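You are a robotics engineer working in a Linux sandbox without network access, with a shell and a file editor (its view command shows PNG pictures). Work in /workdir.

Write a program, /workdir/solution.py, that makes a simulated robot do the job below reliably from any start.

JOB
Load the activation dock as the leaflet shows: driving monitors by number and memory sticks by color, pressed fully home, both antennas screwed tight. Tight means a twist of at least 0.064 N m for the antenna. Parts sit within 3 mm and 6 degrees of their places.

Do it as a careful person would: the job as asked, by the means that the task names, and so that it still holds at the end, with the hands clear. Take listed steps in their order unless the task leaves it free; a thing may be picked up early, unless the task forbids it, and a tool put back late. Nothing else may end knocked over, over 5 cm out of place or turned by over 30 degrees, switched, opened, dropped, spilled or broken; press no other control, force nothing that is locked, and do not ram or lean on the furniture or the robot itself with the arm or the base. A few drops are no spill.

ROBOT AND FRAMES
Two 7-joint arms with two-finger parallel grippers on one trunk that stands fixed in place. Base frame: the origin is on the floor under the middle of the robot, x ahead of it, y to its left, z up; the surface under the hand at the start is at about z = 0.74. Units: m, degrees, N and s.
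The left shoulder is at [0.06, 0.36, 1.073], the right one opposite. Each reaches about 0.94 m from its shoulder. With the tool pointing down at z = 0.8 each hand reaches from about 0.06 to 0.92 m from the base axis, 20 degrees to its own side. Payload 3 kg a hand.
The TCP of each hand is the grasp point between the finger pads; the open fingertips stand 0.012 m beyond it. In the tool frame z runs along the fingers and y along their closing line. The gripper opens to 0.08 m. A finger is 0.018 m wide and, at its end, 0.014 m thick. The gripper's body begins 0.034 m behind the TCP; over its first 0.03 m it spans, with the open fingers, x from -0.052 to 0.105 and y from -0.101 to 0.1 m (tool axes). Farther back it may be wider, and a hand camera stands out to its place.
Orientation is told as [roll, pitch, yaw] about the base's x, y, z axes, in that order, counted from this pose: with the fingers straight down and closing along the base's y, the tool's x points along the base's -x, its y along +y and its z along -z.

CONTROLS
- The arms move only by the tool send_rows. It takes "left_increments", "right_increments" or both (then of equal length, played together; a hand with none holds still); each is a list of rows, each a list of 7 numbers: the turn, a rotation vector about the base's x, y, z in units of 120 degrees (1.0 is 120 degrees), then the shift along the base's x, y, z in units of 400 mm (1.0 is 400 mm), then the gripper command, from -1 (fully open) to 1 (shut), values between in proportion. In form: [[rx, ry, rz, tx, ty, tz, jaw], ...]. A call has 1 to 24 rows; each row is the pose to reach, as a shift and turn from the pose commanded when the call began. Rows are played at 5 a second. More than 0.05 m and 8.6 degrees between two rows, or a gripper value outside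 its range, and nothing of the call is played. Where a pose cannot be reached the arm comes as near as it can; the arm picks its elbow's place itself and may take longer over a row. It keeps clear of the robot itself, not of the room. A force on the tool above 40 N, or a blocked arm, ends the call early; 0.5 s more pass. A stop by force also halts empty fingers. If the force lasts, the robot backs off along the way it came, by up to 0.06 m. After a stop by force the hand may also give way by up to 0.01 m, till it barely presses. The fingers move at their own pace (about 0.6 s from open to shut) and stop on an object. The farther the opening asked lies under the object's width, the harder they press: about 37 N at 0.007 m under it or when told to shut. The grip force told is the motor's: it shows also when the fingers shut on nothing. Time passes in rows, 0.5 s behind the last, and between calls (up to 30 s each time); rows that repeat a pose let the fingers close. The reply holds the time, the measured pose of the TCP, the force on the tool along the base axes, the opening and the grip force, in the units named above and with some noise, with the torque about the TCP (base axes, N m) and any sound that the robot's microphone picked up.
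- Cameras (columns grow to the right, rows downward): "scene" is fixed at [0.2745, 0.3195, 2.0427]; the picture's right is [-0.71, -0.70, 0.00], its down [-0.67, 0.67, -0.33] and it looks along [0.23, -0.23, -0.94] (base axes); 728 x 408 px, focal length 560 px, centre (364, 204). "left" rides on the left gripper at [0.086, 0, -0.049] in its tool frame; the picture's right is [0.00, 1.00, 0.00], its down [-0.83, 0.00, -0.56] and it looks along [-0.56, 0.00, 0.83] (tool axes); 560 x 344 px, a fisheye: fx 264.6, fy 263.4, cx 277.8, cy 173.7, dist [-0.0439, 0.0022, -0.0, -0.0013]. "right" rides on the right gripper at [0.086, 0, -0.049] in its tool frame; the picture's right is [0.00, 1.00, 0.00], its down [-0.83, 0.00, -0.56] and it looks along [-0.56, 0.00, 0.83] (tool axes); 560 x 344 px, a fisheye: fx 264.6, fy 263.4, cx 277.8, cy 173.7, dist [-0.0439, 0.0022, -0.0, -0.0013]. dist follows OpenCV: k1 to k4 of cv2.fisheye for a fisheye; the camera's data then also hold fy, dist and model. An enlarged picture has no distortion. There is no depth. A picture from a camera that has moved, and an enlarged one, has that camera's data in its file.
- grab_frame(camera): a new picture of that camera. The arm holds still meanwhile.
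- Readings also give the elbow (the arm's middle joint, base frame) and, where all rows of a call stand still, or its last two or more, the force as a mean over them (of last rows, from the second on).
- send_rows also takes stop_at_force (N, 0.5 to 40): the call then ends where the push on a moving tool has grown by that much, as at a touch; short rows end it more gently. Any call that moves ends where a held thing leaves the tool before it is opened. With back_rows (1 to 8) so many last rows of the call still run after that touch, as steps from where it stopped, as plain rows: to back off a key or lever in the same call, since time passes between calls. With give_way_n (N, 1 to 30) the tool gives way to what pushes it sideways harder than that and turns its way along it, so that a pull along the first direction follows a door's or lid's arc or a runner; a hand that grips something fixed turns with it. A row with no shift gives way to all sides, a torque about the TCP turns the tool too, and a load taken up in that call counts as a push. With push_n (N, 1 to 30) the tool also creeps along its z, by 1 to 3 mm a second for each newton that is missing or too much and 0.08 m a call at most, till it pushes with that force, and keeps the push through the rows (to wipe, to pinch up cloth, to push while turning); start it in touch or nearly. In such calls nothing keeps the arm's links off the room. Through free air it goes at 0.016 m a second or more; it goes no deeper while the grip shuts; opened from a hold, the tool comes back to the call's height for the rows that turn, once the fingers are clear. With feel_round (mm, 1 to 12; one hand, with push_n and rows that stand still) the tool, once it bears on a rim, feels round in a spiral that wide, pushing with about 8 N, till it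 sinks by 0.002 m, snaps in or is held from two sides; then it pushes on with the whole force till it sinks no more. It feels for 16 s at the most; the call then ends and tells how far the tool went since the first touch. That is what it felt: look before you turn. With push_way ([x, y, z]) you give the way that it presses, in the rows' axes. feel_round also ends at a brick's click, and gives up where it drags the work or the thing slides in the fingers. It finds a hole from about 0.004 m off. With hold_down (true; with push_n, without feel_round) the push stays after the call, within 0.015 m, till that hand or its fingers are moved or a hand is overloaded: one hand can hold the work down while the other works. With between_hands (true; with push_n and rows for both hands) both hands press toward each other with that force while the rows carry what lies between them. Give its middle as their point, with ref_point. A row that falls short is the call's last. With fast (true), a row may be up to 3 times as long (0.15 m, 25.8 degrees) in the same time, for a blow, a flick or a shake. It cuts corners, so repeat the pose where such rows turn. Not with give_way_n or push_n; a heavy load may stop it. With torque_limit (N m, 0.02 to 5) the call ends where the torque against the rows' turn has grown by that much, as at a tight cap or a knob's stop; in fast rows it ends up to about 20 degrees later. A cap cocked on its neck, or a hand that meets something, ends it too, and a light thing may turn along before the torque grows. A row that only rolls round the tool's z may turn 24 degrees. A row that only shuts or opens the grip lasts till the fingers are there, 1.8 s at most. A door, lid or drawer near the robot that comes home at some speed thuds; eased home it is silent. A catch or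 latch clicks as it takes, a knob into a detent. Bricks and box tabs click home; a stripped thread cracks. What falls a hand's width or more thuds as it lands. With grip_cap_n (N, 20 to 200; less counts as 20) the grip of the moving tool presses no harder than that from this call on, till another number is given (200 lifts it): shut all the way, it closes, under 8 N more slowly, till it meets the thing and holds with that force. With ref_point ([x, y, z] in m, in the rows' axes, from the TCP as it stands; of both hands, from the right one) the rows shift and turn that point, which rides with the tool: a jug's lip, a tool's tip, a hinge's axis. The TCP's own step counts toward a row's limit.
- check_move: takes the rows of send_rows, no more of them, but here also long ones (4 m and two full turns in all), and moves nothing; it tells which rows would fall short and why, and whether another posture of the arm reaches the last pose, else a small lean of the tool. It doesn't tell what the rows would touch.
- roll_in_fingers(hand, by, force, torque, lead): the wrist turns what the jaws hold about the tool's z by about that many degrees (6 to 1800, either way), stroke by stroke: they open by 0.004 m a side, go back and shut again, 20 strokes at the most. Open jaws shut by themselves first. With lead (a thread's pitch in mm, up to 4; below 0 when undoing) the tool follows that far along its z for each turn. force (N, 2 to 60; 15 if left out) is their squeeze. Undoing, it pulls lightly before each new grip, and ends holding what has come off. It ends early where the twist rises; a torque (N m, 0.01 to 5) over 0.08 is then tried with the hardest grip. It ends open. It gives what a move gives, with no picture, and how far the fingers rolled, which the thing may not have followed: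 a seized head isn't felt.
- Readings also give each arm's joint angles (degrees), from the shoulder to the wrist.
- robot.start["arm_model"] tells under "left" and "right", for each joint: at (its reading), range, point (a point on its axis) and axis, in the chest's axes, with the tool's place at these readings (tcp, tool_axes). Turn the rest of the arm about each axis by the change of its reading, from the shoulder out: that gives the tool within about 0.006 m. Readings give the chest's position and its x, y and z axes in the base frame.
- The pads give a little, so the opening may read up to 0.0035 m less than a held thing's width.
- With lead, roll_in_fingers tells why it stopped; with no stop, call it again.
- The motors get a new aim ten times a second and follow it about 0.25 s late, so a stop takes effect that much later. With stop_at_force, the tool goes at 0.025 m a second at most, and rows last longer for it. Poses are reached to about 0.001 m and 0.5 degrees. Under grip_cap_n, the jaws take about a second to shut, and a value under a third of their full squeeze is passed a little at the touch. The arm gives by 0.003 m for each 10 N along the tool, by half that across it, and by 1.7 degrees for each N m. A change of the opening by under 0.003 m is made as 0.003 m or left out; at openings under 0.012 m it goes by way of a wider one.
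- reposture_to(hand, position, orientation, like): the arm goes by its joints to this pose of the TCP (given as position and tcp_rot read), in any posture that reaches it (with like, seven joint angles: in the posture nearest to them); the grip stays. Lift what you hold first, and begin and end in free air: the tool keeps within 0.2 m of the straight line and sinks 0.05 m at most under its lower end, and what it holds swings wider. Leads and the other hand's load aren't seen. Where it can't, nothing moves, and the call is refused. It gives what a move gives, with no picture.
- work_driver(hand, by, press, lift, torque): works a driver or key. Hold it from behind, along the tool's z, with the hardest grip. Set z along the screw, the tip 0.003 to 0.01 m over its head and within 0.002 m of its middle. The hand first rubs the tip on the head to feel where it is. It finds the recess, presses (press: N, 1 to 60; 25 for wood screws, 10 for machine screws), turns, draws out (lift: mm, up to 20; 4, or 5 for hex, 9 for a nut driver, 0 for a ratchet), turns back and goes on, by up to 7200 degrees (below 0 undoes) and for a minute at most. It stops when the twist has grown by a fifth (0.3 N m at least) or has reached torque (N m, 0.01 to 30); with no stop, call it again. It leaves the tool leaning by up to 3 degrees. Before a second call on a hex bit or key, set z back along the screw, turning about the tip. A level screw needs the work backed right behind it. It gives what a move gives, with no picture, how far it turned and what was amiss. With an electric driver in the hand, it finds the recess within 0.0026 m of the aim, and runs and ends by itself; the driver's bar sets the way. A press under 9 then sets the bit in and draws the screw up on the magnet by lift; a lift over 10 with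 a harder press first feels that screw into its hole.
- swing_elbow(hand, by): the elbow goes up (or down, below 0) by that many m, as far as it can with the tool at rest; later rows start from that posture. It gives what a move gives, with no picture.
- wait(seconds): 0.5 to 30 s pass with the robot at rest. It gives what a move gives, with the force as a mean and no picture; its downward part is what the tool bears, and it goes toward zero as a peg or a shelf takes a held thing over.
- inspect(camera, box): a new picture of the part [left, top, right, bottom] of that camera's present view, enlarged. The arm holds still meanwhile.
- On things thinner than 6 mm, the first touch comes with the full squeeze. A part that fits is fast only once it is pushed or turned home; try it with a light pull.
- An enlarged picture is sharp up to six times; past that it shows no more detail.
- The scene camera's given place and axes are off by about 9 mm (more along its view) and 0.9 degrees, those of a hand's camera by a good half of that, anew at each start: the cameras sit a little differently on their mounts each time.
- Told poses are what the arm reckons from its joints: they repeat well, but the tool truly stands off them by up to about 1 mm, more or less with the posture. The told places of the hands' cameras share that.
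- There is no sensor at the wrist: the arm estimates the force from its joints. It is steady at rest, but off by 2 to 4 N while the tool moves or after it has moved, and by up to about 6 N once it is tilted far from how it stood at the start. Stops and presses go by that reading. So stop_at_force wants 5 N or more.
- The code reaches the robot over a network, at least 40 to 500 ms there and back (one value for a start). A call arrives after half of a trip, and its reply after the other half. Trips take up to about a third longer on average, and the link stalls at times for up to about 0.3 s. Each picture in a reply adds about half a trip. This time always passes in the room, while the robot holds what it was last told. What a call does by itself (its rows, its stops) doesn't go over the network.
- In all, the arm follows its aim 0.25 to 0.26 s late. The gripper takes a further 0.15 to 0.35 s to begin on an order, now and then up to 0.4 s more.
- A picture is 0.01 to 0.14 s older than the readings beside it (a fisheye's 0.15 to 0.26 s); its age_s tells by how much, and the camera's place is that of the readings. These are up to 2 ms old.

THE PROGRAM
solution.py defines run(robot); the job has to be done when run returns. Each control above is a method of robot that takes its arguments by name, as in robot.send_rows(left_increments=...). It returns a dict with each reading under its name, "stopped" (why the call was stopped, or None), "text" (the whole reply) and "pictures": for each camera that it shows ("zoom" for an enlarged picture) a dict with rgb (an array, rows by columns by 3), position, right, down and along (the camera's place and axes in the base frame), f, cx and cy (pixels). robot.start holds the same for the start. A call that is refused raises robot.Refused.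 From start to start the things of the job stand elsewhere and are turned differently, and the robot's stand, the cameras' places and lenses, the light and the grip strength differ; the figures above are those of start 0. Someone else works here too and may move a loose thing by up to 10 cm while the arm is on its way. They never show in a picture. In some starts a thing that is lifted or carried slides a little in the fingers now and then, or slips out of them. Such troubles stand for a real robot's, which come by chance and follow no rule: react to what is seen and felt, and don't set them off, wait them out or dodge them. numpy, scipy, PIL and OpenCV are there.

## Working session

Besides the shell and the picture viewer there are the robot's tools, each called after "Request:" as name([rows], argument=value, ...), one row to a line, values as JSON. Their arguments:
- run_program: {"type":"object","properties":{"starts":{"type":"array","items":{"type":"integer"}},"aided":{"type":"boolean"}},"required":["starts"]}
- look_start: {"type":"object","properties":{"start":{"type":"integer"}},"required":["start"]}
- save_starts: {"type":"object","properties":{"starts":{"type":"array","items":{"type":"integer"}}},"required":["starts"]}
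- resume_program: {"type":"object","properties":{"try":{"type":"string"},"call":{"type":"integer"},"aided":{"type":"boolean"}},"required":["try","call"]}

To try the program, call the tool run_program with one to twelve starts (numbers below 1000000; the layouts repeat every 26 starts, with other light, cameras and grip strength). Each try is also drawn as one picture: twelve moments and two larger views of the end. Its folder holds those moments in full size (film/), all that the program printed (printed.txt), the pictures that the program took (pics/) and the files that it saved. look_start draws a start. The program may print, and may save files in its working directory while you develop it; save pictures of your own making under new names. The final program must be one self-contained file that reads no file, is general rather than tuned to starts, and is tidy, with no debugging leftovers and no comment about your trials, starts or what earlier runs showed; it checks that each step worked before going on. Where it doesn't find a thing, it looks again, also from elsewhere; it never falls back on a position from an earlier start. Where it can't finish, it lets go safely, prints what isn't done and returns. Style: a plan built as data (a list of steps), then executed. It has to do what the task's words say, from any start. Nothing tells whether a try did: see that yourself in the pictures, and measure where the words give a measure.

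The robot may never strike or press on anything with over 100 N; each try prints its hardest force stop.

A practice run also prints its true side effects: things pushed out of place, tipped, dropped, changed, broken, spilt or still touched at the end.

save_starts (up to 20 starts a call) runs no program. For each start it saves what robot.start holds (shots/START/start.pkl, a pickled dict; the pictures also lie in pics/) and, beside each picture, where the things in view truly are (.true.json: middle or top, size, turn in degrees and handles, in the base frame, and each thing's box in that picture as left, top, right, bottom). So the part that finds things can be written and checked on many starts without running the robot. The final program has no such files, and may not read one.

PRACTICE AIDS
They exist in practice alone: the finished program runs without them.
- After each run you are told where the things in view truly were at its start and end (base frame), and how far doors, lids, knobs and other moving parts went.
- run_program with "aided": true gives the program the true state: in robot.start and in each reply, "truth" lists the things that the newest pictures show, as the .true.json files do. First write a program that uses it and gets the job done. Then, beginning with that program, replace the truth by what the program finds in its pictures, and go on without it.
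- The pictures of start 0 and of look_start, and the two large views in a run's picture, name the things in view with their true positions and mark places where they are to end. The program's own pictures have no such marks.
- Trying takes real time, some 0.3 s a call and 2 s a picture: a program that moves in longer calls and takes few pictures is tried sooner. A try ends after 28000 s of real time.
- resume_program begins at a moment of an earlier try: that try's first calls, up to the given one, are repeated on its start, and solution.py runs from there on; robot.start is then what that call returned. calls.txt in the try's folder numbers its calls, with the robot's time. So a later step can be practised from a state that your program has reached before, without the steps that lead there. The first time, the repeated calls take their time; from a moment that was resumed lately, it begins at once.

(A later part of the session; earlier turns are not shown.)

```bash
cd /workdir; ls; ls runs | tail -20; wc -l src/*.py; cat mk.sh; cat body.py; cat resume.py
```

```text
__pycache__
ba.py
body.py
cols.py
data.py
dev.py
docks.json
docks.py
dv.py
ed.py
ex.py
fake.py
final_candidate_1.txt
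fitdims.py
harness.py
kin.py
lib0.py
mk.sh
mont.py
pc.py
pics
resume.py
runs
sh.sh
sheet.py
shots
solution.py
src
start0
state_5.pkl
t1.py
t10.py
t11.py
t12.py
t13.py
t14.py
t15.py
t16.py
t17.py
t18.py
t19.py
t2.py
t20.py
t21.py
t22.py
t23.py
t24.py
t25.py
t26.py
t27.py
t28.py
t29.py
t3.py
t30.py
t31.py
t32.py
t33.py
t34.py
t35.py
t36.py
t37.py
t38.py
t39.py
t4.py
t40.py
t41.py
t42.py
t43.py
t44.py
t45.py
t46.py
t47.py
t48.py
t49.py
t5.py
t50.py
t51.py
t52.py
t53.py
t54.py
t55.py
t56.py
t57.py
t58.py
t59.py
t6.py
t60.py
t61.py
t62.py
t63.py
t64.py
t65.py
t66.py
t67.py
t7.py
t8.py
t9.py
tr.py
trace.py
v
035_start170
035_start171
035_start172
035_start173
036_start174
036_start175
036_start176
036_start177
036_start178
036_start179
036_start180
036_start181
036_start182
036_start183
036_start184
036_start185
037_start174
037_start176
037_start183
038_start176
   189 src/a_geom.py
   142 src/b_model.py
   346 src/c_vision.py
   280 src/c_vision2.py
   307 src/d_arm.py
   344 src/e_plan.py
   313 src/f_bench.py
   360 src/g_job.py
  2281 total
#!/bin/bash
# mk.sh [extra files] : library + experiments
cat src/*.py $@ > solution.py
python -m py_compile solution.py && python -m pyflakes solution.py 2>/dev/null | head

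def run(robot):
    b, f = restore(robot, "037_start176", 95); b.active = b.arms[0]; STATE["n"] = 106
    p = b.parts[1]
    try: f.install(p)
    except Exception: log(traceback.format_exc()); raise
    log("END", p in b.done)

def restore(robot, run, n):
    """A bench as dumped at call n (+1) of a run."""
    st = pickle.load(open(f"/workdir/runs/{run}/state_{n}.pkl", "rb"))
    start = pickle.load(open("/workdir/shots/0/start.pkl", "rb"))
    if "lens" in st["arms"][0]: start = {**start, "pictures": {s: a.pop("lens") for s, a in zip(("left", "right"), st["arms"])}}
    class Fake: pass
    fake = Fake(); fake.start = start
    b = Bench(fake, make_parts()); b.robot = robot
    for a, d in zip(b.arms, st["arms"]): a.robot = robot; a.__dict__.update(d)
    b.dock = st["dock"]; b.active = {a.side: a for a in b.arms}.get(st["active"])
    fx = st["fixtures"]
    if not isinstance(fx, dict): fx = dict(zip(("dock", "leaflet", "left holder", "right holder"), [f for f, _ in fx]))
    b.fixtures = {k: (f, DOCK_SHAPE + DOCK_PRINT if k == "dock" else LEAFLET_SHAPE if k == "leaflet" else HOLDER_SHAPE) for k, f in fx.items()}
    b.surveys = st.get("surveys", 1)
    for p, t in zip(b.parts, st.get("tight", [])): p.tight = t
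    for p, f, d in zip(b.parts, st["poses"], st["done"]):
        p.pose = f; p.home = b.dock @ pose(np.array(p.slot) * MM)
        if d: b.done.add(p)
    STATE["n"] = n + 1
    b.arms[0].call("wait", seconds=0.5)
    return b, Fitter(b)
```

```bash
cd /workdir; cat src/a_geom.py src/b_model.py src/d_arm.py
```

```text
"""Load the activation dock: six driving monitors, two memory sticks, two antennas.

The hand cameras are calibrated on the dock. Every part is found by fitting its shape to
close-up pictures, and every grasp is chosen for reach and for clearance from all known things.
Lengths are in metres, angles in degrees, poses are 4 x 4 matrices in the base frame.
"""
import itertools
from dataclasses import dataclass, replace
from typing import Callable

import cv2
import numpy as np
from scipy.spatial import ConvexHull
from scipy.spatial.transform import Rotation


class Trouble(Exception):
    """A step did not work out; it may be tried again."""


class Lost(Trouble):
    """A thing is not where it was last seen."""


class Refusal(Trouble):
    """The robot did not take a call."""


class OutOfReach(Trouble):
    """An arm could not follow its rows."""


# ---------------------------------------------------------------- geometry

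MM = 0.001
X, Y, Z = np.eye(3)


def unit(v):
    return v / np.maximum(np.linalg.norm(v, axis=-1, keepdims=True), 1e-12)


def turn(axis, degrees):
    return Rotation.from_rotvec(unit(np.asarray(axis, float)) * np.radians(degrees)).as_matrix()


def pose(position=(0, 0, 0), rotation=np.eye(3)):
    result = np.eye(4)
    result[:3, :3], result[:3, 3] = rotation, position
    return result


def inverse(frame):
    return pose(-frame[:3, :3].T @ frame[:3, 3], frame[:3, :3].T)


def apply(frame, points):
    return np.asarray(points, float) @ frame[:3, :3].T + frame[:3, 3]


def shifted(frame, shift):
    return pose(frame[:3, 3] + shift, frame[:3, :3])


def turned(frame, axis, degrees, about=None):
    """The frame turned about a base-frame axis through its origin, or through `about`."""
    about = frame[:3, 3] if about is None else about
    rotation = turn(axis, degrees)
    return pose(about + rotation @ (frame[:3, 3] - about), rotation @ frame[:3, :3])


def nudged(frame, step):
    """The frame after a small shift (step[:3]) and turn (step[3:], radians) about its origin."""
    return pose(frame[:3, 3] + step[:3], Rotation.from_rotvec(step[3:]).as_matrix() @ frame[:3, :3])


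def difference(frame, reference):
    """The step that nudges `reference` onto `frame`."""
    rotation = Rotation.from_matrix(frame[:3, :3] @ reference[:3, :3].T)
    return np.r_[frame[:3, 3] - reference[:3, 3], rotation.as_rotvec()]


def gap(frame, reference):
    """Distance and angle between two poses."""
    step = difference(frame, reference)
    return np.linalg.norm(step[:3]), np.degrees(np.linalg.norm(step[3:]))


def angle_between(a, b):
    return np.degrees(np.arccos(np.clip(unit(a) @ unit(b), -1, 1)))


def heading(v):
    return np.degrees(np.arctan2(v[1], v[0]))


def wrapped(degrees):
    return (degrees + 180) % 360 - 180


def dot(a, b):
    return (a * b).sum(axis=-1, keepdims=True)


def facing(direction):
    """A rotation whose z lies along the direction."""
    along = unit(direction)
    across = unit(np.cross(along, np.eye(3)[np.argmin(np.abs(along))]))
    return np.array([across, np.cross(along, across), along]).T


def cube(centre, half):
    return centre + np.array(half) * np.array(list(itertools.product((-1, 1), repeat=3)))


def flat_pose(x, y, z, yaw):
    return pose((x, y, z), turn(Z, yaw))


def raised(frame, height):
    """The frame lifted to at least this height."""
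    return shifted(frame, max(0, height - frame[2, 3]) * Z)


class Piece:
    """A convex solid: the hull of some corners (given in mm), rounded off by a radius."""

    def __init__(self, corners, radius=0.0, colour=None):
        self.corners = np.array(corners, float) * MM
        self.radius = radius * MM
        self.colour = colour
        self.planes = np.unique(ConvexHull(self.corners).equations.round(7), axis=0)
        self.planes[:, 3] -= self.radius
        self.middle = self.corners.mean(axis=0)
        self.extremes = self.corners + self.radius * np.sign(self.corners - self.middle)
        self.size = np.linalg.norm(self.extremes - self.middle, axis=1).max()

    def distance(self, points):
        """How far each point lies outside (a lower bound; below 0 inside)."""
        return (points @ self.planes[:, :3].T + self.planes[:, 3]).max(axis=-1)

    def surface(self, spacing):
        """Points spread over the surface."""
        low, high = self.extremes.min(axis=0), self.extremes.max(axis=0)
        axes = [np.linspace(a, b, int(np.ceil((b - a) / spacing)) + 1) for a, b in zip(low, high)]
        points = np.stack(np.meshgrid(*axes), axis=-1).reshape(-1, 3)
        heights = points @ self.planes[:, :3].T + self.planes[:, 3]
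        distance = heights.max(axis=1, keepdims=True)
        points = points - distance * self.planes[heights.argmax(axis=1), :3]
        return points[np.abs(distance[:, 0]) < 0.5 * spacing]

    def crossing(self, eye, points, margin=0.0):
        """Where the rays from the eye to the points enter, in ray lengths; inf where they miss."""
        height = self.planes[:, :3] @ eye + self.planes[:, 3] - margin
        slope = (points - eye) @ self.planes[:, :3].T
        at = -height / np.where(np.abs(slope) < 1e-12, 1e-12, slope)
        enter = np.where(slope < 0, at, -np.inf).max(axis=1)
        leave = np.where(slope >= 0, at, np.inf).min(axis=1)
        return np.where((enter < leave) & (leave > 0), enter, np.inf)

    def outline(self, eye, spacing):
        """Points along the silhouette seen from the eye, with their outward normals."""
        local = (self.corners - eye) @ facing(self.middle - eye)
        flat = (1000 * local[:, :2] / local[:, 2:]).astype(np.float32)
        ring = self.corners[cv2.convexHull(flat, returnPoints=False)[:, 0]]
        points, normals = [np.empty((0, 3))], [np.empty((0, 3))]
        for a, b in zip(ring, np.roll(ring, -1, axis=0)):
            normal = np.cross(a - eye, b - eye)
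            count = int(round(np.linalg.norm(normal) / np.linalg.norm(a - eye) / spacing))
            normal = unit(normal) * np.sign(normal @ (a - self.middle))
            share = (np.arange(count)[:, None] + 0.5) / max(count, 1)
            points.append(a + share * (b - a) + self.radius * normal)
            normals.append(np.tile(normal, (count, 1)))
        return np.vstack(points), np.vstack(normals)


def surface_of(pieces, spacing):
    return np.vstack([points for piece in pieces for points in (piece.extremes, piece.surface(spacing))])


def block(xs, ys, zs, radius=0.0, colour=None):
    spans = [(low + radius, high - radius) for low, high in (xs, ys, zs)]
    return Piece(list(itertools.product(*spans)), radius, colour)


def lathe(levels, colour=None, sides=16):
    """A solid of revolution about z from (z, radius) pairs."""
    angles = np.arange(sides) * 2 * np.pi / sides
    return Piece([(r * np.cos(a), r * np.sin(a), z) for z, r in levels for a in angles], 0, colour)


# ---------------------------------------------------------------- the things

TABLE = 0.74
DOCK_HEIGHT = 0.034
HOLDER_HEIGHT = 0.020
PLUG_DEPTH = 0.012

# Hue, its tolerance (degrees) and the least saturation, after balancing on the dock's white.
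COLOURS = {"red": (0, 11, 0.42), "orange": (22, 11, 0.60), "yellow": (47, 11, 0.42),
           "green": (126, 28, 0.22), "blue": (220, 16, 0.28), "purple": (280, 32, 0.19),
           "pink": (336, 17, 0.34), "wood": (30, 11, 0.29), "gold": (43, 11, 0.50)}

# The dock's origin is on its top face, amid the sockets; x runs right and y back (mm).
SOCKETS = {1: (-70, 33), 2: (0, 33), 3: (70, 33), 4: (-70, -33), 5: (0, -33), 6: (70, -33)}
PORTS = {"purple": (-128, -33), "pink": (128, -33)}
STUDS = {"left": (-128, 43), "right": (128, 43)}
MONITOR_COLOURS = {1: "red", 2: "yellow", 3: "blue", 4: "white", 5: "green", 6: "orange"}

ON_A_FACE, ON_AN_EDGE = (turn(X, 90), turn(X, -90)), (turn(Y, -90), turn(Y, 90))


def obd_plug():
    corners = [(side * (half - inset), y - np.sign(y) * inset, z) for side in (-1, 1)
               for half, y in ((19, -8), (15, 8)) for z, inset in ((-8, 0), (-18.7, 0), (-20, 0.9))]
    return Piece(corners, 0, "black")


@dataclass(eq=False)
class Part:
    """A thing to be fitted. Its z points up when it is home; its plug or nut is at the bottom."""

    name: str
    shape: list
    core: tuple          # opposite corners (mm) of the region that the pads should press on
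    grips: tuple         # (closing axis, width, drawback)
    rests: tuple         # the attitudes in which it may be laid on the table
    slot: tuple          # where its origin belongs, in the dock's frame (mm)
    number: int = None
    round: bool = False
    pose: np.ndarray = None
    home: np.ndarray = None
    pressed: bool = False    # by the fingertips, since it was last taken
    tight: bool = False      # snapped, pressed or screwed home
    eyes: tuple = ()         # where it has been looked at from since it was last taken

    @property
    def corners(self):
        return np.vstack([piece.extremes for piece in self.shape])

    @property
    def landmarks(self):
        """The pieces by whose colour it can be spotted; upside down, a monitor shows only its plug."""
        return self.shape[::2]

    @property
    def centre(self):
        return self.pose[:3, 3]


def monitor(number, colour):
    """x runs along its length, y towards the narrow side of the plug and the top of its number."""
    shape = [block((-23, 23), (-12, 12), (-2, 20), 3, colour),
             block((-23, 23), (-12, 12), (-8, -2), 0.7, "black"), obd_plug()]
    return Part(f"monitor {number}", shape, ((-20, -9, -6), (20, 9, 17)),
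                ((Y, 0.024, 0), (X, 0.046, 0.3), (Z, 0.040, 0.6)),
                (np.eye(3), *ON_A_FACE, *ON_AN_EDGE), (*SOCKETS[number], 8), number)


def stick(colour):
    shape = [block((-9.5, 9.5), (-4.5, 4.5), (-13, 25), 2, colour),
             block((-6, 6), (-2.25, 2.25), (-25, -13))]
    return Part(f"{colour} stick", shape, ((-8, -4, -11), (8, 4, 23)),
                ((Y, 0.009, 0), (X, 0.019, 0.2), (Z, 0.050, 0.6)),
                ON_A_FACE + ON_AN_EDGE, (*PORTS[colour], 13))


def antenna(side):
    shape = [lathe([(-21, 6.4), (9, 6.5), (29.6, 4.7), (31, 3.4)], "black"),
             lathe([(-31, 6.1), (-21, 6.1)], "gold")]
    return Part(f"{side} antenna", shape, ((-3, -3, -16), (3, 3, 14)),
                ((Y, 0.013, 0), (Z, 0.062, 1.0)), ON_AN_EDGE[:1], (*STUDS[side], 33), round=True)


HOLDER_SHAPE = [block((-53, 53), (-90, 90), (-10, 10), 0, "wood")]

DOCK_SHAPE = [block((-150, 150), (-72, 68), (-34, 0))]
DOCK_SHAPE += [block((x - 12, x + 12), ys, (-34, -30), 0, "black")
               for x in (-112, 112) for ys in ((-96, -72), (68, 92))]
DOCK_SHAPE += [block((x - 5, x + 5), (y - 5, y + 5), (0, 12)) for x, y in STUDS.values()]


def rectangle(x, y, half_x, half_y):
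    return [(x - half_x, y - half_y), (x + half_x, y - half_y),
            (x + half_x, y + half_y), (x - half_x, y + half_y)]


def dock_marks():
    """The dock's printed frames and its openings: (corners anticlockwise in mm, colour)."""
    marks = []
    for x, y in SOCKETS.values():
        marks.append((rectangle(x, y, 26.1, 15.1), "white"))
        marks.append(([(x - 20.2, y - 9), (x + 20.2, y - 9), (x + 15.7, y + 9), (x - 15.7, y + 9)],
                      "black"))
    for colour, (x, y) in PORTS.items():
        marks.append((rectangle(x, y, 13, 9), colour))
    return marks


DOCK_MARKS = dock_marks()
DOCK_PRINT = [Piece([(x, y, z) for x, y in corners for z in (-1, 0)], 0, colour)
              for corners, colour in DOCK_MARKS]

# The leaflet's origin is the middle of its foot; it leans back along y.
LEAFLET_SHAPE = [Piece([(x, y, z) for x in (-210, 210) for y, z in ((0, 0), (141, 265), (189, 0))],
                       0, "white")]
LEAFLET_LEAN = 62

# In the dock's frame: another job's things and its leaflet on the right, a counter at the back left.
SURROUNDINGS = [Piece([(x, y, z) for y in (-260, 300)
                       for x, z in ((400, -34), (430, 30), (800, 30), (800, -34))]),
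                Piece([(x, y, z) for x in (470, 800) for y, z in ((160, -34), (300, 235), (360, -34))]),
                block((-600, -340), (198, 450), (-34, 125))]
TABLE_CORNER = np.array([-335, -250]) * MM      # at the front left, in the dock's frame

# The gripper in the tool frame. A finger's y counts outwards from its pad.
FINGER = [block((-10.3, 10.3), (0, 14.5), (-3, 12.4)),
          Piece([(x, y, z) for x in (-11, 11)
                 for y, z in ((0, -3), (14.5, -3), (26.5, -25), (26.5, -34), (0, -34))])]
PALM = [Piece([(x, y, z) for y in (-101, 101) for half, z in ((21, -34), (31, -60), (31, -100))
               for x in (-half, half)]),
        block((-53, -20), (-20, 20), (-84, -44))]
CAMERA_HOUSING = Piece([(x, y, z) for y in (-28, 28) for x, z in (
    (20, -60), (78, -43), (99, -49), (112, -69), (100, -105), (20, -105))])
WRIST = lathe([(-270, 62), (-130, 58), (-100, 46)], sides=8)

# The forearm, from the middle of the wrist: z runs along it, y towards its side plate.
FOREARM_SHAPE = [Piece([(x, y, z) for z, half, plate in ((50, 20, 115), (20, 50, 130), (-20, 50, 130),
                                                         (-200, 55, 100), (-300, 58, 58))
                        for x, y in ((-half, -45), (half, -45), (0, -60), (0, plate),
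                                     (-half, plate - 25), (half, plate - 25))])]


# ---------------------------------------------------------------- the arms

DOWN = np.diag([-1.0, 1.0, -1.0])
OPEN = 0.080
TOUCH = 7.0
GIVE = np.array([0.2, 0.2, 0.38]) * MM      # how far the arm gives for each newton
PUSHES = (15, 22, 30, 30, 36, 37)           # N, one after the other until a plug snaps home
SEATING = 22                                # N
ROW_SHIFT, ROW_TURN, MOST_ROWS = 0.046, 8.2, 24
UPPER_ARM, FOREARM, WRIST_OFFSET, HAND_LENGTH = 0.327, 0.393, 0.088, 0.207
UPPER_ARM_KINK, FOREARM_KINK = 14.6, 12.1
STRAIGHT = UPPER_ARM_KINK + FOREARM_KINK     # the elbow's reading when the arm is stretched


def tool_pose(position, yaw=0.0, pitch=0.0, roll=0.0):
    """A tool pose; a pitch above 0 raises the camera's side."""
    rotation = Rotation.from_euler("xyz", (roll, pitch, yaw), degrees=True).as_matrix()
    return pose(position, rotation @ DOWN)


def tool_angles(tool):
    """Yaw, pitch and roll."""
    return Rotation.from_matrix(tool[:3, :3] @ DOWN).as_euler("xyz", degrees=True)[::-1]


def tilt(tools):
    """How far the fingers point from straight down."""
    return np.degrees(np.arccos(np.clip(-tools[..., 2, 2], -1, 1)))


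class Chain:
    """An arm's seven joints (radians), for foreseeing where a move takes them."""

    def __init__(self, model, chest):
        self.zero, self.ranges = np.radians(model["at"]), np.radians(model["range"])
        self.points, self.axes = chest + np.array(model["point"]), unit(np.array(model["axis"]))
        self.tool = pose(chest + np.array(model["tcp"]),
                         Rotation.from_matrix(np.transpose(model["tool_axes"])).as_matrix())

    def forward(self, joints):
        """The tool's pose, and how it moves with each joint."""
        frame, points, axes = np.eye(4), [], []
        rotations = Rotation.from_rotvec(self.axes * (joints - self.zero)[:, None]).as_matrix()
        for point, axis, rotation in zip(self.points, self.axes, rotations):
            points.append(apply(frame, point))
            axes.append(frame[:3, :3] @ axis)
            frame = frame @ pose(point - rotation @ point, rotation)
        tool = frame @ self.tool
        return tool, np.c_[np.cross(axes, tool[:3, 3] - points), axes].T

    def step(self, joints, target, free=np.ones(7)):
        """The least turn of the free joints towards a pose."""
        tool, jacobian = self.forward(joints)
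        jacobian = jacobian * free
        step = jacobian.T @ np.linalg.solve(jacobian @ jacobian.T + 1e-4 * np.eye(6),
                                            difference(target, tool))
        return step * min(1, 0.5 / (np.abs(step).max() + 1e-9))

    def room(self, joints):
        """Degrees to the nearest joint limit, or to a stretched elbow."""
        return np.degrees(min(*(joints - self.ranges[:, 0]), *(self.ranges[:, 1] - joints),
                              joints[3] - np.radians(STRAIGHT + 8)))


class Arm:
    """One arm with its gripper and camera."""

    def __init__(self, robot, side, readings):
        self.robot, self.side, self.readings = robot, side, readings
        self.sign = 1 if side == "left" else -1
        self.chain = Chain(robot.start["arm_model"][side], robot.start["chest position"])
        self.shoulder = self.chain.points[0]
        self.lens = robot.start["pictures"][side]
        self.white, self.mount, self.shift = 180.0, np.eye(4), np.zeros(3)
        self.opening, self.stuck, self.snapped = OPEN, False, False

    def call(self, control, **arguments):
        try:
            reply = getattr(self.robot, control)(**arguments)
        except self.robot.Refused as refusal:
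            raise Refusal(f"{control} was refused: {refusal}") from refusal
        self.readings.update(reply)
        return reply

    def reading(self, name):
        return np.array(self.readings[f"{self.side}_{name}"], float)

    @property
    def tool(self):
        return tool_pose(self.reading("position") + self.shift, *self.reading("tcp_rot")[::-1])

    @property
    def joints(self):
        return np.radians(self.reading("joint angles"))

    @property
    def width(self):
        return float(self.reading("width"))

    @property
    def force(self):
        return self.reading("ft_force")

    @property
    def holding(self):
        return self.reading("grasp_force") > 8 and self.width > 4 * MM

    # -- reach

    def wrist(self, tools):
        """For poses reached with the elbow up: the wrist's place, the forearm's way and their hinge."""
        way = tools[..., :3, 2]
        flange = tools[..., :3, 3] - HAND_LENGTH * way - self.shoulder
        offset = unit(flange * (1, 1, 0))
        for _ in range(4):
            span = flange - WRIST_OFFSET * offset
            length = np.linalg.norm(span, axis=-1, keepdims=True)
            lean = np.arccos(np.clip((length ** 2 + FOREARM ** 2 - UPPER_ARM ** 2)
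                                     / (2 * length * FOREARM), -1, 1)) + np.radians(FOREARM_KINK)
            hinge = unit(np.cross(Z, span))
            forearm = np.cos(lean) * unit(span) + np.sin(lean) * np.cross(hinge, unit(span))
            wrist_hinge = unit(np.cross(forearm, way))
            wrist_hinge *= np.where(dot(wrist_hinge, hinge) < -0.7, -1, 1)
            offset = np.cross(way, wrist_hinge)
        return span, forearm, wrist_hinge

    def forearm_poses(self, tools):
        span, forearm, wrist_hinge = self.wrist(tools)
        plate, frames = -self.sign * wrist_hinge, tools.copy()
        frames[..., :3, :] = np.stack([np.cross(plate, forearm), plate, forearm, self.shoulder + span], -1)
        return frames

    def posture(self, tools):
        """The wrist's place and its three joint angles, the last counted from the middle of its range."""
        span, forearm, wrist_hinge = self.wrist(tools)
        way, hinge = tools[..., :3, 2], unit(np.cross(Z, span))
        offset = np.cross(way, wrist_hinge)
        roll = np.arctan2(dot(np.cross(hinge, wrist_hinge), forearm), dot(wrist_hinge, hinge))
        bend = np.arctan2(dot(np.cross(forearm, way), wrist_hinge), dot(forearm, way))
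        twist = np.arctan2(dot(-offset, tools[..., :3, 1]), dot(-offset, tools[..., :3, 0]))
        roll, bend, twist = np.degrees([roll, bend, twist])[..., 0]
        return span, roll, bend, wrapped(twist + 45 * self.sign)

    def strain(self, tools):
        """0 for a comfortable pose, 1 and more for one that is out of reach."""
        span, roll, bend, twist = self.posture(tools)
        stretch = np.linalg.norm(span, axis=-1)
        strains = [(stretch - 0.66) / 0.052, (0.30 - stretch) / 0.05, (np.abs(roll) - 100) / 50,
                   (25 - bend) / 40, (np.abs(twist) - 125) / 30]
        return np.maximum(0, np.max(strains, axis=0))

    def within_reach(self, tool):
        """The pose, drawn towards the shoulder as far as need be."""
        inward = unit((self.shoulder - tool[:3, 3]) * (1, 1, 0))
        while np.linalg.norm(self.posture(tool)[0]) > 0.69:
            tool = shifted(tool, 0.01 * inward)
        return tool

    def elbow_up(self, tool):
        """The joints that reach a pose with the elbow straight up; None if there are none."""
        span, roll, bend, twist = self.posture(tool)
        stretch = np.linalg.norm(span)
        lean, fold = np.degrees(np.arccos(np.clip(
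            [(UPPER_ARM ** 2 + stretch ** 2 - FOREARM ** 2) / (2 * UPPER_ARM * stretch),
             (stretch ** 2 - UPPER_ARM ** 2 - FOREARM ** 2) / (2 * UPPER_ARM * FOREARM)], -1, 1)))
        joints = np.radians([-self.sign * heading(span), angle_between(span, Z) - lean - UPPER_ARM_KINK, 0,
                             fold + STRAIGHT, -self.sign * roll, bend, self.sign * twist - 45])
        for _ in range(5):
            joints = joints + self.chain.step(joints, tool, free=np.arange(7) != 2)
        reached = gap(self.chain.forward(joints)[0], tool)[0] < 3 * MM
        return joints if reached and self.chain.room(joints) > 0 else None

    def reaches(self, *tools):
        """Whether the arm can stand at each of the poses and a little above it."""
        return all(self.strain(tool) == 0 or self.elbow_up(shifted(tool, lift * Z)) is not None
                   for tool in tools for lift in (0, 0.04))

    def drift(self, waypoints):
        """How far (degrees) rows would leave the arm from its elbow-up posture; inf if it sticks."""
        joints = self.joints
        for waypoint in waypoints:
            step = self.chain.step(joints, waypoint)
            joints = joints + step
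            if self.chain.room(joints) < 4 or np.abs(step).max() > 0.3:
                return np.inf
        wanted = self.elbow_up(waypoints[-1])
        return np.inf if wanted is None else np.degrees(np.abs(joints - wanted).max())

    # -- moving

    def follow(self, waypoints, **options):
        """Plays waypoints; returns why the robot stopped early, if it did."""
        jaw = float(np.clip(1 - 2 * self.opening / OPEN, -1, 1))
        for first in range(0, len(waypoints), MOST_ROWS):
            origin = waypoints[first - 1] if first else self.tool
            steps = (difference(point, origin) for point in waypoints[first:first + MOST_ROWS])
            rows = [[*map(float, np.degrees(step[3:]) / 120), *map(float, step[:3] / 0.4), jaw]
                    for step in steps]
            reply = self.call("send_rows", **{f"{self.side}_increments": rows}, **options)
            self.stuck |= "out of reach" in reply["text"]
            self.snapped |= "snap" in reply["text"]
            if "left the tool" in (reply["stopped"] or ""):
                raise Lost(f"a part slipped out of the {self.side} hand")
            if reply["stopped"]:
                return reply["stopped"]
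        return None

    def reposture(self, tool, joints):
        """Goes to a pose by the joints."""
        reply = self.call("reposture_to", hand=self.side, position=(tool[:3, 3] - self.shift).tolist(),
                          orientation=tool_angles(tool)[::-1].tolist(), like=np.degrees(joints).tolist())
        self.stuck = False
        if reply["stopped"]:
            raise Lost(f"the {self.side} arm stopped ({reply['stopped']})")

    def line(self, start, end, pace=1.0):
        """Waypoints along a straight line; the hand turns the way round that its wrist allows."""
        first, last = tool_angles(start), tool_angles(end)
        swing = self.posture(end)[3] - self.posture(start)[3]
        last[0] = first[0] + swing + wrapped(last[0] - first[0] - swing)
        shift, (yaw, pitch, roll) = end[:3, 3] - start[:3, 3], np.abs(last - first)
        count = int(np.ceil(max(np.linalg.norm(shift) / (ROW_SHIFT * pace),
                                np.hypot(yaw + roll, pitch) / ROW_TURN, 1e-6)))
        return [tool_pose(start[:3, 3] + share * shift, *(first + share * (last - first)))
                for share in np.arange(1, count + 1) / count]

    def path(self, *stops, pace=1.0):
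        return [point for leg in zip(stops, stops[1:]) for point in self.line(*leg, pace)]

    def move(self, *stops, pace=1.0):
        """Goes through the poses in straight lines and comes to rest."""
        stopped = self.follow(self.path(self.tool, *stops, pace=pace) + [stops[-1]] * 2)
        if not stopped and 3 * MM < gap(self.tool, stops[-1])[0] < 20 * MM:
            stopped = self.follow(self.line(self.tool, stops[-1], pace) + [stops[-1]] * 2)
        if stopped:
            raise Lost(f"the {self.side} arm stopped ({stopped})")
        distance, angle = gap(self.tool, stops[-1])
        if distance > 8 * MM or angle > 3:
            self.stuck = True
            raise OutOfReach(f"the {self.side} arm fell short by {distance / MM:.0f} mm "
                             f"and {angle:.0f} degrees")

    def settle(self, target):
        """Takes out what is left of the way to a pose."""
        for _ in range(3):
            distance, angle = gap(self.tool, target)
            if distance < 0.4 * MM and angle < 0.4:
                return
            self.follow(self.line(self.tool, target))

    def lower(self, target):
        """Goes down to a pose unless it touches something first; returns the height that is left."""
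        stopped = self.follow(self.line(self.tool, target, 0.5), stop_at_force=TOUCH)
        if stopped and "force" not in stopped:
            raise Trouble(f"the {self.side} arm stopped ({stopped})")
        return self.tool[2, 3] - target[2, 3]

    def press(self, force, rest, **options):
        """Pushes straight down, giving way to any side load."""
        load = self.force - rest
        aside = np.clip(load * (1, 1, 0), -10, 10) * GIVE * (load[2] > TOUCH)
        if force <= 30:
            self.follow([shifted(self.tool, aside)] * 10, push_n=force, push_way=[0, 0, -1], **options)
        else:
            self.follow([shifted(self.tool, aside - min(force - self.force[2], 9) * GIVE * Z)] * 5)

    def push_home(self, rest):
        """Pushes harder and harder until the plug is heard to snap home, and then seats it fully."""
        for force in PUSHES:
            if not self.snapped:
                self.press(force, rest)
        self.press(SEATING, rest)

    def ease(self, rest):
        """Backs off until the force on the tool is about that of rest."""
        for _ in range(4):
            if np.abs(self.force - rest).max() < 4:
                return
            self.follow([shifted(self.tool, (self.force - rest) * GIVE)])

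    def set_opening(self, opening, **options):
        self.opening = opening
        self.follow([self.tool], **options)

    # -- looking

    def snap(self):
        """The camera's whole view."""
        return self.view_of(self.call("grab_frame", camera=self.side)["pictures"][self.side])

    def zoom(self, points):
        """An enlarged view that takes in the points."""
        camera = self.tool @ CAMERA @ self.mount
        pixels = project(self.lens, apply(inverse(camera), points))
        size = np.array(self.lens["rgb"].shape[1::-1])
        half = np.maximum(np.ptp(pixels, axis=0) / 2, 40)
        middle = np.clip((pixels.min(axis=0) + pixels.max(axis=0)) / 2, 40, size - 40)
        box = np.r_[np.maximum(middle - half, 0), np.minimum(middle + half, size)]
        reply = self.call("inspect", camera=self.side, box=[int(round(edge)) for edge in box])
        return self.view_of(reply["pictures"]["zoom"])

    def view_of(self, picture):
        view = View(picture, self.width, self.reading("position"))
        view.adjust(self.white, self.mount, self.shift)
        return view
```

```bash
cd /workdir; cat src/e_plan.py
```

```text
# ---------------------------------------------------------------- clearance

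HAND_POINTS = np.vstack([surface_of([*PALM, CAMERA_HOUSING], 9 * MM), surface_of([WRIST], 25 * MM)])
FINGER_POINTS = surface_of(FINGER, 5.5 * MM)
FOREARM_POINTS = surface_of(FOREARM_SHAPE, 25 * MM)


def finger_points(opening):
    """Points on both fingers, for one opening or for an array of them."""
    one = FINGER_POINTS + np.multiply.outer(opening, Y / 2)[..., None, :]
    return np.concatenate([one, one * (1, -1, 1)], axis=-2)


def carried(frames, points):
    """The points, given in each of the frames, in the base frame."""
    frames = np.float32(frames)
    return np.float32(points) @ frames[:, :3, :3].transpose(0, 2, 1) + frames[:, None, :3, 3]


class Relief:
    """The heights of all known things over the table, a millimetre a cell."""

    CORNER, CELLS = (0.2, -0.8), (1100, 1500)

    def __init__(self, bodies):
        heights = np.full(self.CELLS, TABLE, np.float32)
        for frame, pieces in bodies:
            for piece in pieces:
                (x0, x1), (y0, y1) = ((cells.min(), cells.max() + 1)
                                      for cells in self.cells(apply(frame, piece.extremes)))
                spots = np.mgrid[x0:x1, y0:y1].reshape(2, -1).T * MM + self.CORNER
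                sky = np.r_[spots.mean(axis=0), 100.0]
                at = piece.crossing(apply(inverse(frame), sky),
                                    apply(inverse(frame), np.c_[spots, np.full(len(spots), TABLE)]))
                top = (sky[2] + at * (TABLE - sky[2])).reshape(x1 - x0, y1 - y0)
                heights[x0:x1, y0:y1] = np.maximum(heights[x0:x1, y0:y1], top)
        self.maps = {0: heights}

    def cells(self, points):
        return tuple(np.int32(np.clip((points[..., axis] - corner) / MM + 0.5, 0, cells - 1))
                     for axis, (corner, cells) in enumerate(zip(self.CORNER, self.CELLS)))

    def under(self, points, margin):
        """The greatest height within a margin (mm) of each point."""
        if margin not in self.maps:
            disc = cv2.getStructuringElement(cv2.MORPH_ELLIPSE, (2 * abs(margin) + 1,) * 2)
            self.maps[margin] = (cv2.dilate if margin > 0 else cv2.erode)(self.maps[0], disc)
        return self.maps[margin][self.cells(points)]

    def headroom(self, points, margin):
        """How far each set of points could sink before it meets something."""
        return (points[..., 2] - self.under(points, margin)).min(axis=-1)

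    def grazing(self, arm, tools):
        """A cost for how low an arm's forearm lies over things at each pose; endless if too low."""
        room = self.headroom(carried(arm.forearm_poses(tools), FOREARM_POINTS), 11)
        return np.where(room > 12 * MM, 3 * ramp(room, 50 * MM, 0), np.inf)

    def crowding(self, tools, widths):
        """A cost for how tight it is for a hand at each pose, and how far it may open there."""
        costs, openings = np.full(len(tools), np.inf), widths.copy()
        todo = np.arange(len(tools))
        for play, margin, cost in ((7, 5, 0.0), (5, 3, 0.3), (3, 2, 1.0), (2, 1, 2.0), (2, -2, 6.0)):
            openings[todo] = widths[todo] + 2 * play * MM
            free = self.headroom(carried(tools[todo], finger_points(openings[todo])), margin) > 1.8 * MM
            costs[todo[free]], todo = cost, todo[~free]
        todo = np.flatnonzero(np.isfinite(costs))
        for margin, cost in ((11, 0.5), (6, 1.0), (3, np.inf)):
            todo = todo[self.headroom(carried(tools[todo], HAND_POINTS), margin) < margin * MM]
            costs[todo] += cost
        return costs, openings


# ---------------------------------------------------------------- choosing grasps

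PAD = np.array([(x, 0, z) for x in np.linspace(-8, 8, 7) for z in np.linspace(-6, 11, 7)]) * MM
MOST_TILT = 66


@dataclass
class Transfer:
    """One way to take a part and set it down."""

    cost: float
    arm: Arm
    pick: np.ndarray     # the tool's pose where it takes the part
    grip: np.ndarray     # the part's pose in the tool
    goal: np.ndarray     # the part's pose where it is set down
    width: float = 0.0   # 0 where the part is only dragged, under the tips of the shut fingers
    opening: float = 0.0

    @property
    def place(self):
        return self.goal @ inverse(self.grip)


def spun(frame, step):
    return [frame @ pose(rotation=turn(Z, angle)) for angle in range(0, 360, step)]


def grasps(part, frame):
    """All ways to take a part with level jaws: tool poses, grips, widths, spans and drawbacks."""
    frames, upright = [frame], frame[2, 2] > 0.95
    if part.round:
        frame = frame @ pose(rotation=turn(Z, heading(frame[2, :2])))
        frames = spun(frame, 20)[:9] if abs(frame[2, 2]) > 0.95 else [frame]
    low, high = np.array(part.core) * MM
    floor = max(TABLE, apply(frame, part.corners)[:, 2].min() - 0.5 * MM) + 1.9 * MM
    found = []
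    for frame, (axis, width, drawback) in itertools.product(frames, part.grips):
        closing = frame[:3, :3] @ axis
        level = unit(closing * (1, 1, 0))
        slant = angle_between(closing, level)
        if slant > 36:
            continue
        settled = turned(frame, np.cross(closing, level), slant)
        span = max(width, 2 * np.abs((apply(frame, part.corners) - frame[:3, 3]) @ level).max())
        across = np.eye(3)[axis == 0]
        middle = across.T @ across @ (low + high) / 2
        spots = middle + np.array(list(itertools.product(range(-15, 16, 3), repeat=2))) @ across * MM
        for half_turn, pitch in itertools.product((-90, 90), range(-64, 65, 8 if upright else 4)):
            tools = np.tile(tool_pose((0, 0, 0), heading(level) + half_turn, pitch), (len(spots), 1, 1))
            tools[:, :3, 3] = apply(settled, spots)
            sunk = np.maximum(0, floor - carried(tools, FINGER[0].extremes)[..., 2].min(axis=1))
            tools[:, 2, 3] += sunk
            grips = np.linalg.inv(tools) @ settled
            pads = carried(inverse(settled) @ tools, PAD)
            touch = (((pads >= low) & (pads <= high)) | (axis != 0)).all(axis=-1)
            hold = touch.mean(axis=1) / min(1, np.abs(across @ (high - low)).min() / 0.018)
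            contact = (pads * touch[..., None]).sum(axis=1) / np.maximum(touch.sum(axis=1), 1)[:, None]
            flaws = (drawback + slant / 15 + 2 * np.maximum(0, 1 - hold)
                     + np.linalg.norm((contact - middle) * (1, 1, 0.4) * (axis == 0), axis=1) / 0.012)
            clear_of_palm = carried(grips, part.corners)[..., 2].min(axis=1) > -0.030
            sound = (hold > 0.2) & (sunk < 3 * MM) & clear_of_palm
            found += [(tools[i], grips[i], width, span, flaws[i]) for i in np.flatnonzero(sound)]
    return [np.array(column) for column in zip(*found)]


def effort(arm, tools):
    """A cost for leaning and straining; endless where the arm cannot go."""
    strain, lean = arm.strain(tools), tilt(tools)
    return np.where((strain < 0.9) & (lean <= MOST_TILT), 2.5 * strain + lean / 50, np.inf)


def transfers(part, frame, goals, arms, relief):
    """The best ways to bring a part from a pose to one of the (pose, cost) goals, best first."""
    options = grasps(part, frame)
    if not options or not goals:
        return []
    picks, grips, widths, spans, flaws = options
    targets, holds = np.array([goal for goal, _ in goals]), np.linalg.inv(grips)
    pairs = [np.empty((0, 4))]
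    for number, arm in enumerate(arms):
        start = flaws + effort(arm, picks)
        for index, (goal, cost) in enumerate(goals):
            ups = goal[2, :3] @ holds[:, :3, :3]
            able = np.flatnonzero(np.isfinite(start) & (np.abs(ups[:, 1]) < 0.1) & (ups[:, 2] < -0.4))
            costs = cost + start[able] + effort(arm, goal @ holds[able])
            pairs.append(np.c_[costs, np.tile((number, index), (len(able), 1)), able][np.isfinite(costs)])
    pairs = np.vstack(pairs)
    costs, (arm_of, goal_of, grasp_of) = pairs[:, 0], pairs[:, 1:].astype(int).T
    room, openings = np.full(len(picks), np.inf), spans.copy()
    used = np.unique(grasp_of)
    room[used], openings[used] = relief.crowding(picks[used], spans[used])
    costs += room[grasp_of]
    order = np.argsort(costs)[:min(np.isfinite(costs).sum(), 8000)]
    best = {}
    for batch in np.split(order, range(200, len(order), 200)):
        cheapest = min((transfer.cost for transfer in best.values()), default=np.inf)
        if not len(batch) or costs[batch[0]] > cheapest + 0.4:
            break
        places = targets[goal_of[batch]] @ holds[grasp_of[batch]]
        costs[batch] += relief.crowding(places, widths[grasp_of[batch]])[0]
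        for number, arm in enumerate(arms):
            own = (arm_of[batch] == number) & np.isfinite(costs[batch])
            costs[batch[own]] += (relief.grazing(arm, picks[grasp_of[batch[own]]])
                                  + relief.grazing(arm, places[own]))
        for pair in batch[np.argsort(costs[batch])]:
            arm, goal, i = arms[arm_of[pair]], targets[goal_of[pair]], grasp_of[pair]
            kind = (arm.side, goal_of[pair], widths[i], round(heading(picks[i, :3, 1]) / 60))
            better = costs[pair] < (best[kind].cost if kind in best else np.inf)
            if better and arm.reaches(picks[i], goal @ holds[i]):
                best[kind] = Transfer(costs[pair], arm, picks[i], grips[i], goal, widths[i], openings[i])
    for transfer in best.values():
        twists = transfer.arm.posture(np.array([transfer.pick, transfer.place]))[3]
        transfer.cost += np.ptp(twists) / 500
    return sorted(best.values(), key=lambda transfer: transfer.cost)


def clutter(spots, relief, radius):
    """The share of a ring round each spot (radius in mm) on which something rises above the spot."""
    ring = np.array([turn(Z, angle) @ X * (radius - 11) * MM for angle in range(0, 360, 12)] + [0 * X])
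    return (relief.under(spots[:, None] + ring, 11) > spots[:, 2:] + MM).mean(axis=1)


def remoteness(spots):
    return np.maximum(0, spots[:, 0] - 0.68) * 8


def free_spots(dock, relief, near, count):
    """Places on the table with room all round, as (point, cost), the roomiest and nearest first."""
    spots = plane_grid(dock @ pose((0, -0.03, -DOCK_HEIGHT)), 0.26, 0.16, 0.02).reshape(-1, 3)
    costs = np.linalg.norm(spots - near, axis=1) * 3 + remoteness(spots)
    for radius, cost in ((38, np.inf), (52, 1.0), (70, 0.5), (95, 0.3)):
        costs[clutter(spots, relief, radius) > 0] += cost
    chosen = []
    while len(chosen) < count and np.isfinite(costs.min()):
        best = costs.argmin()
        chosen.append((spots[best] * (1, 1, 0) + TABLE * Z, costs[best]))
        costs[np.linalg.norm(spots - spots[best], axis=1) < 0.05] = np.inf
    return chosen


def resting(part, spots, attitude):
    """Goals that have the part rest in an attitude at the spots, turned every way."""
    height = -(part.corners @ attitude.T)[:, 2].min()
    return [(pose(spot + height * Z, turn(Z, yaw) @ attitude), cost)
            for spot, cost in spots for yaw in range(0, 360, 30)]


def onward(part, frame, arms, relief, spots):
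    """Transfers to the part's place; for a monitor that is not upright, to stand it on the table.

    A stick fits both ways round, but is rather kept the way it faces.
    """
    if part.number and frame[2, 2] < 0.9:
        return transfers(part, frame, resting(part, spots, np.eye(3)), arms, relief)
    if part.number or part.round:
        homes = [(goal, 0) for goal in spun(part.home, 20 if part.round else 360)]
    else:
        homes = [(goal, 2 * (gap(goal, frame)[1] > 135)) for goal in spun(part.home, 180)]
    return transfers(part, frame, homes, arms, relief)


def detours(part, frame, arms, relief, spots):
    """Transfers that only move the part to where it can be taken better."""
    goals = [goal for attitude in part.rests for goal in resting(part, spots, attitude)]
    found = []
    while len(found) < 8 and (batch := transfers(part, frame, goals, arms, relief)[:8]):
        for goal in np.unique([transfer.goal for transfer in batch], axis=0):
            goals = [other for other in goals if not np.array_equal(other[0], goal)]
            for following in onward(part, goal, arms, relief, spots)[:1]:
                found += [replace(transfer, cost=transfer.cost + following.cost)
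                          for transfer in batch if np.array_equal(transfer.goal, goal)]
    return found


def carries(part, frame, arms, relief, spots):
    """Transfers from a pose: onward, else by a detour, else just to where there is more room."""
    found = onward(part, frame, arms, relief, spots)
    if not found or found[0].cost > 9:
        found += detours(part, frame, arms, relief, spots)
    if not found:
        elsewhere = [(spot, cost + 10) for spot, cost in spots if np.linalg.norm(spot - frame[:3, 3]) > 0.04]
        same_way_up = squared(frame, part.round, 90)[:3, :3]
        found = transfers(part, frame, resting(part, elsewhere, same_way_up), arms, relief)
    return found


def touches(part, share=1.0):
    """Tool poses in which the shut fingers rest amid the top of a part, or amid the nearest share of it."""
    surface = apply(part.pose, surface_of(part.shape, 2 * MM))
    top = surface[surface[:, 2] > surface[:, 2].max() - 1.5 * MM]
    top = top[top[:, 0] <= np.quantile(top[:, 0], share)]
    angles = itertools.product(range(-180, 180, 15), range(-48, 49, 8), (0, -15, 15, -30, 30))
    tools = np.array([tool_pose((0, 0, 0), *turns) for turns in angles])
    tips = carried(tools, np.vstack([FINGER[0].extremes * (1, side, 1) for side in (-1, 1)]))
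    lowest = tips[..., 2] < tips[..., 2].min(axis=1, keepdims=True) + MM
    tools[:, :3, 3] = top.mean(axis=0) - (tips * lowest[..., None]).sum(axis=1) / lowest.sum(axis=1)[:, None]
    return tools


def best_touch(tools, shifts, arms, relief):
    """The cost, arm and tool pose that suit best for moving the shut fingers through the shifts."""
    costs = np.tile(np.abs(tools[:, 2, 1]) * 2, (len(arms), 1))
    for shift in shifts:
        able = np.flatnonzero(np.isfinite(costs).any(axis=0))
        moved = pose(shift) @ tools[able]
        tightness, _ = relief.crowding(moved, np.zeros(len(able)))
        costs[:, able] += [(effort(arm, moved) + tightness + relief.grazing(arm, moved)) / len(shifts)
                           for arm in arms]
    for number, index in zip(*np.unravel_index(np.argsort(costs, axis=None)[:20], costs.shape)):
        ends = [shifted(tools[index], shift) for shift in (shifts[0], shifts[-1])]
        if np.isfinite(costs[number, index]) and arms[number].reaches(*ends):
            return costs[number, index], arms[number], tools[index]
    return np.inf, None, None


def drags(part, tools, arms, relief, spots):
    """Transfers that draw a part out of a place where it cannot be gripped, by one of the touches."""
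    surface = apply(part.pose, surface_of(part.shape, 3 * MM))
    base = np.r_[part.centre[:2], surface[:, 2].min()]
    jam = min(0, relief.headroom(surface, -2))
    options = []
    for way in (turn(Z, heading(part.pose[:2, np.abs(part.pose[2, :3]).argmin()]) + angle) @ X
                for angle in range(0, 360, 10)):
        shifts = np.arange(0, 0.121, 0.01)[:, None] * way
        free = np.cumprod(relief.headroom(surface + shifts[:, None], -2) > jam - 2 * MM).sum()
        ends = base + shifts[:free]
        costs = (remoteness(ends) + np.arange(free) / 15 + np.linalg.norm(ends - spots[0][0], axis=1) * 2
                 + sum(2 * clutter(ends, relief, radius) for radius in (30, 45, 65, 95)))
        if free > 3:
            count = 3 + costs[2:-1].argmin()
            options.append((costs[count - 1], shifts[:count]))
    found = []
    for cost, shifts in sorted(options, key=lambda option: option[0]):
        strain, arm, tool = best_touch(tools, shifts[::2], arms, relief)
        if arm:
            goal = shifted(part.pose, shifts[-1])
            following = min([t.cost for t in carries(part, goal, arms, relief, spots)], default=30)
            found.append(Transfer(cost + strain + following, arm, tool, inverse(tool) @ part.pose, goal))
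            if following < 30 or len(found) > 4:
                break
    return found


def routes(part, arms, relief, dock):
    """The transfers worth trying next for a part, best first."""
    spots = free_spots(dock, relief, (part.centre + part.home[:3, 3]) / 2, 3)
    found = (carries(part, part.pose, arms, relief, spots) or drags(part, touches(part), arms, relief, spots)
             or drags(part, touches(part, 0.3), arms, relief, spots))
    return sorted(found, key=lambda transfer: transfer.cost)


def put_aside(part, transfer, relief, dock, choice):
    """The transfer changed to end on a free piece of the table: a monitor upright, others laid over."""
    arm, grip = transfer.arm, transfer.grip
    spots = free_spots(dock, relief, arm.tool[:3, 3], 3 + choice)[choice:]
    options = list(itertools.product(spots, range(-180, 180, 20), range(-40, 65, 4)))
    if not options:
        raise Trouble(f"there is no room to set the {part.name} down")
    tools = np.array([tool_pose(spot, yaw, pitch) for (spot, _), yaw, pitch in options])
    lowest = np.vstack([apply(grip, part.corners), FINGER[0].extremes + 3 * MM * Z])
    tools[:, 2, 3] += TABLE - carried(tools, lowest)[..., 2].min(axis=1)
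    lean = np.degrees(np.arccos(np.clip((tools @ grip)[:, 2, 2], -1, 1)))
    tip = np.minimum(lean, np.abs(90 - lean) + 15) / 6 if part.number else np.abs(90 - lean) / 25
    costs = (np.array([cost for (_, cost), _, _ in options]) + tip + effort(arm, tools)
             + np.abs(arm.posture(tools)[3] - arm.posture(arm.tool)[3]) / 200
             + relief.crowding(tools, np.full(len(tools), transfer.width))[0])
    if not np.isfinite(costs.min()):
        raise Trouble(f"there is no room to set the {part.name} down")
    return replace(transfer, goal=tools[costs.argmin()] @ grip)
```

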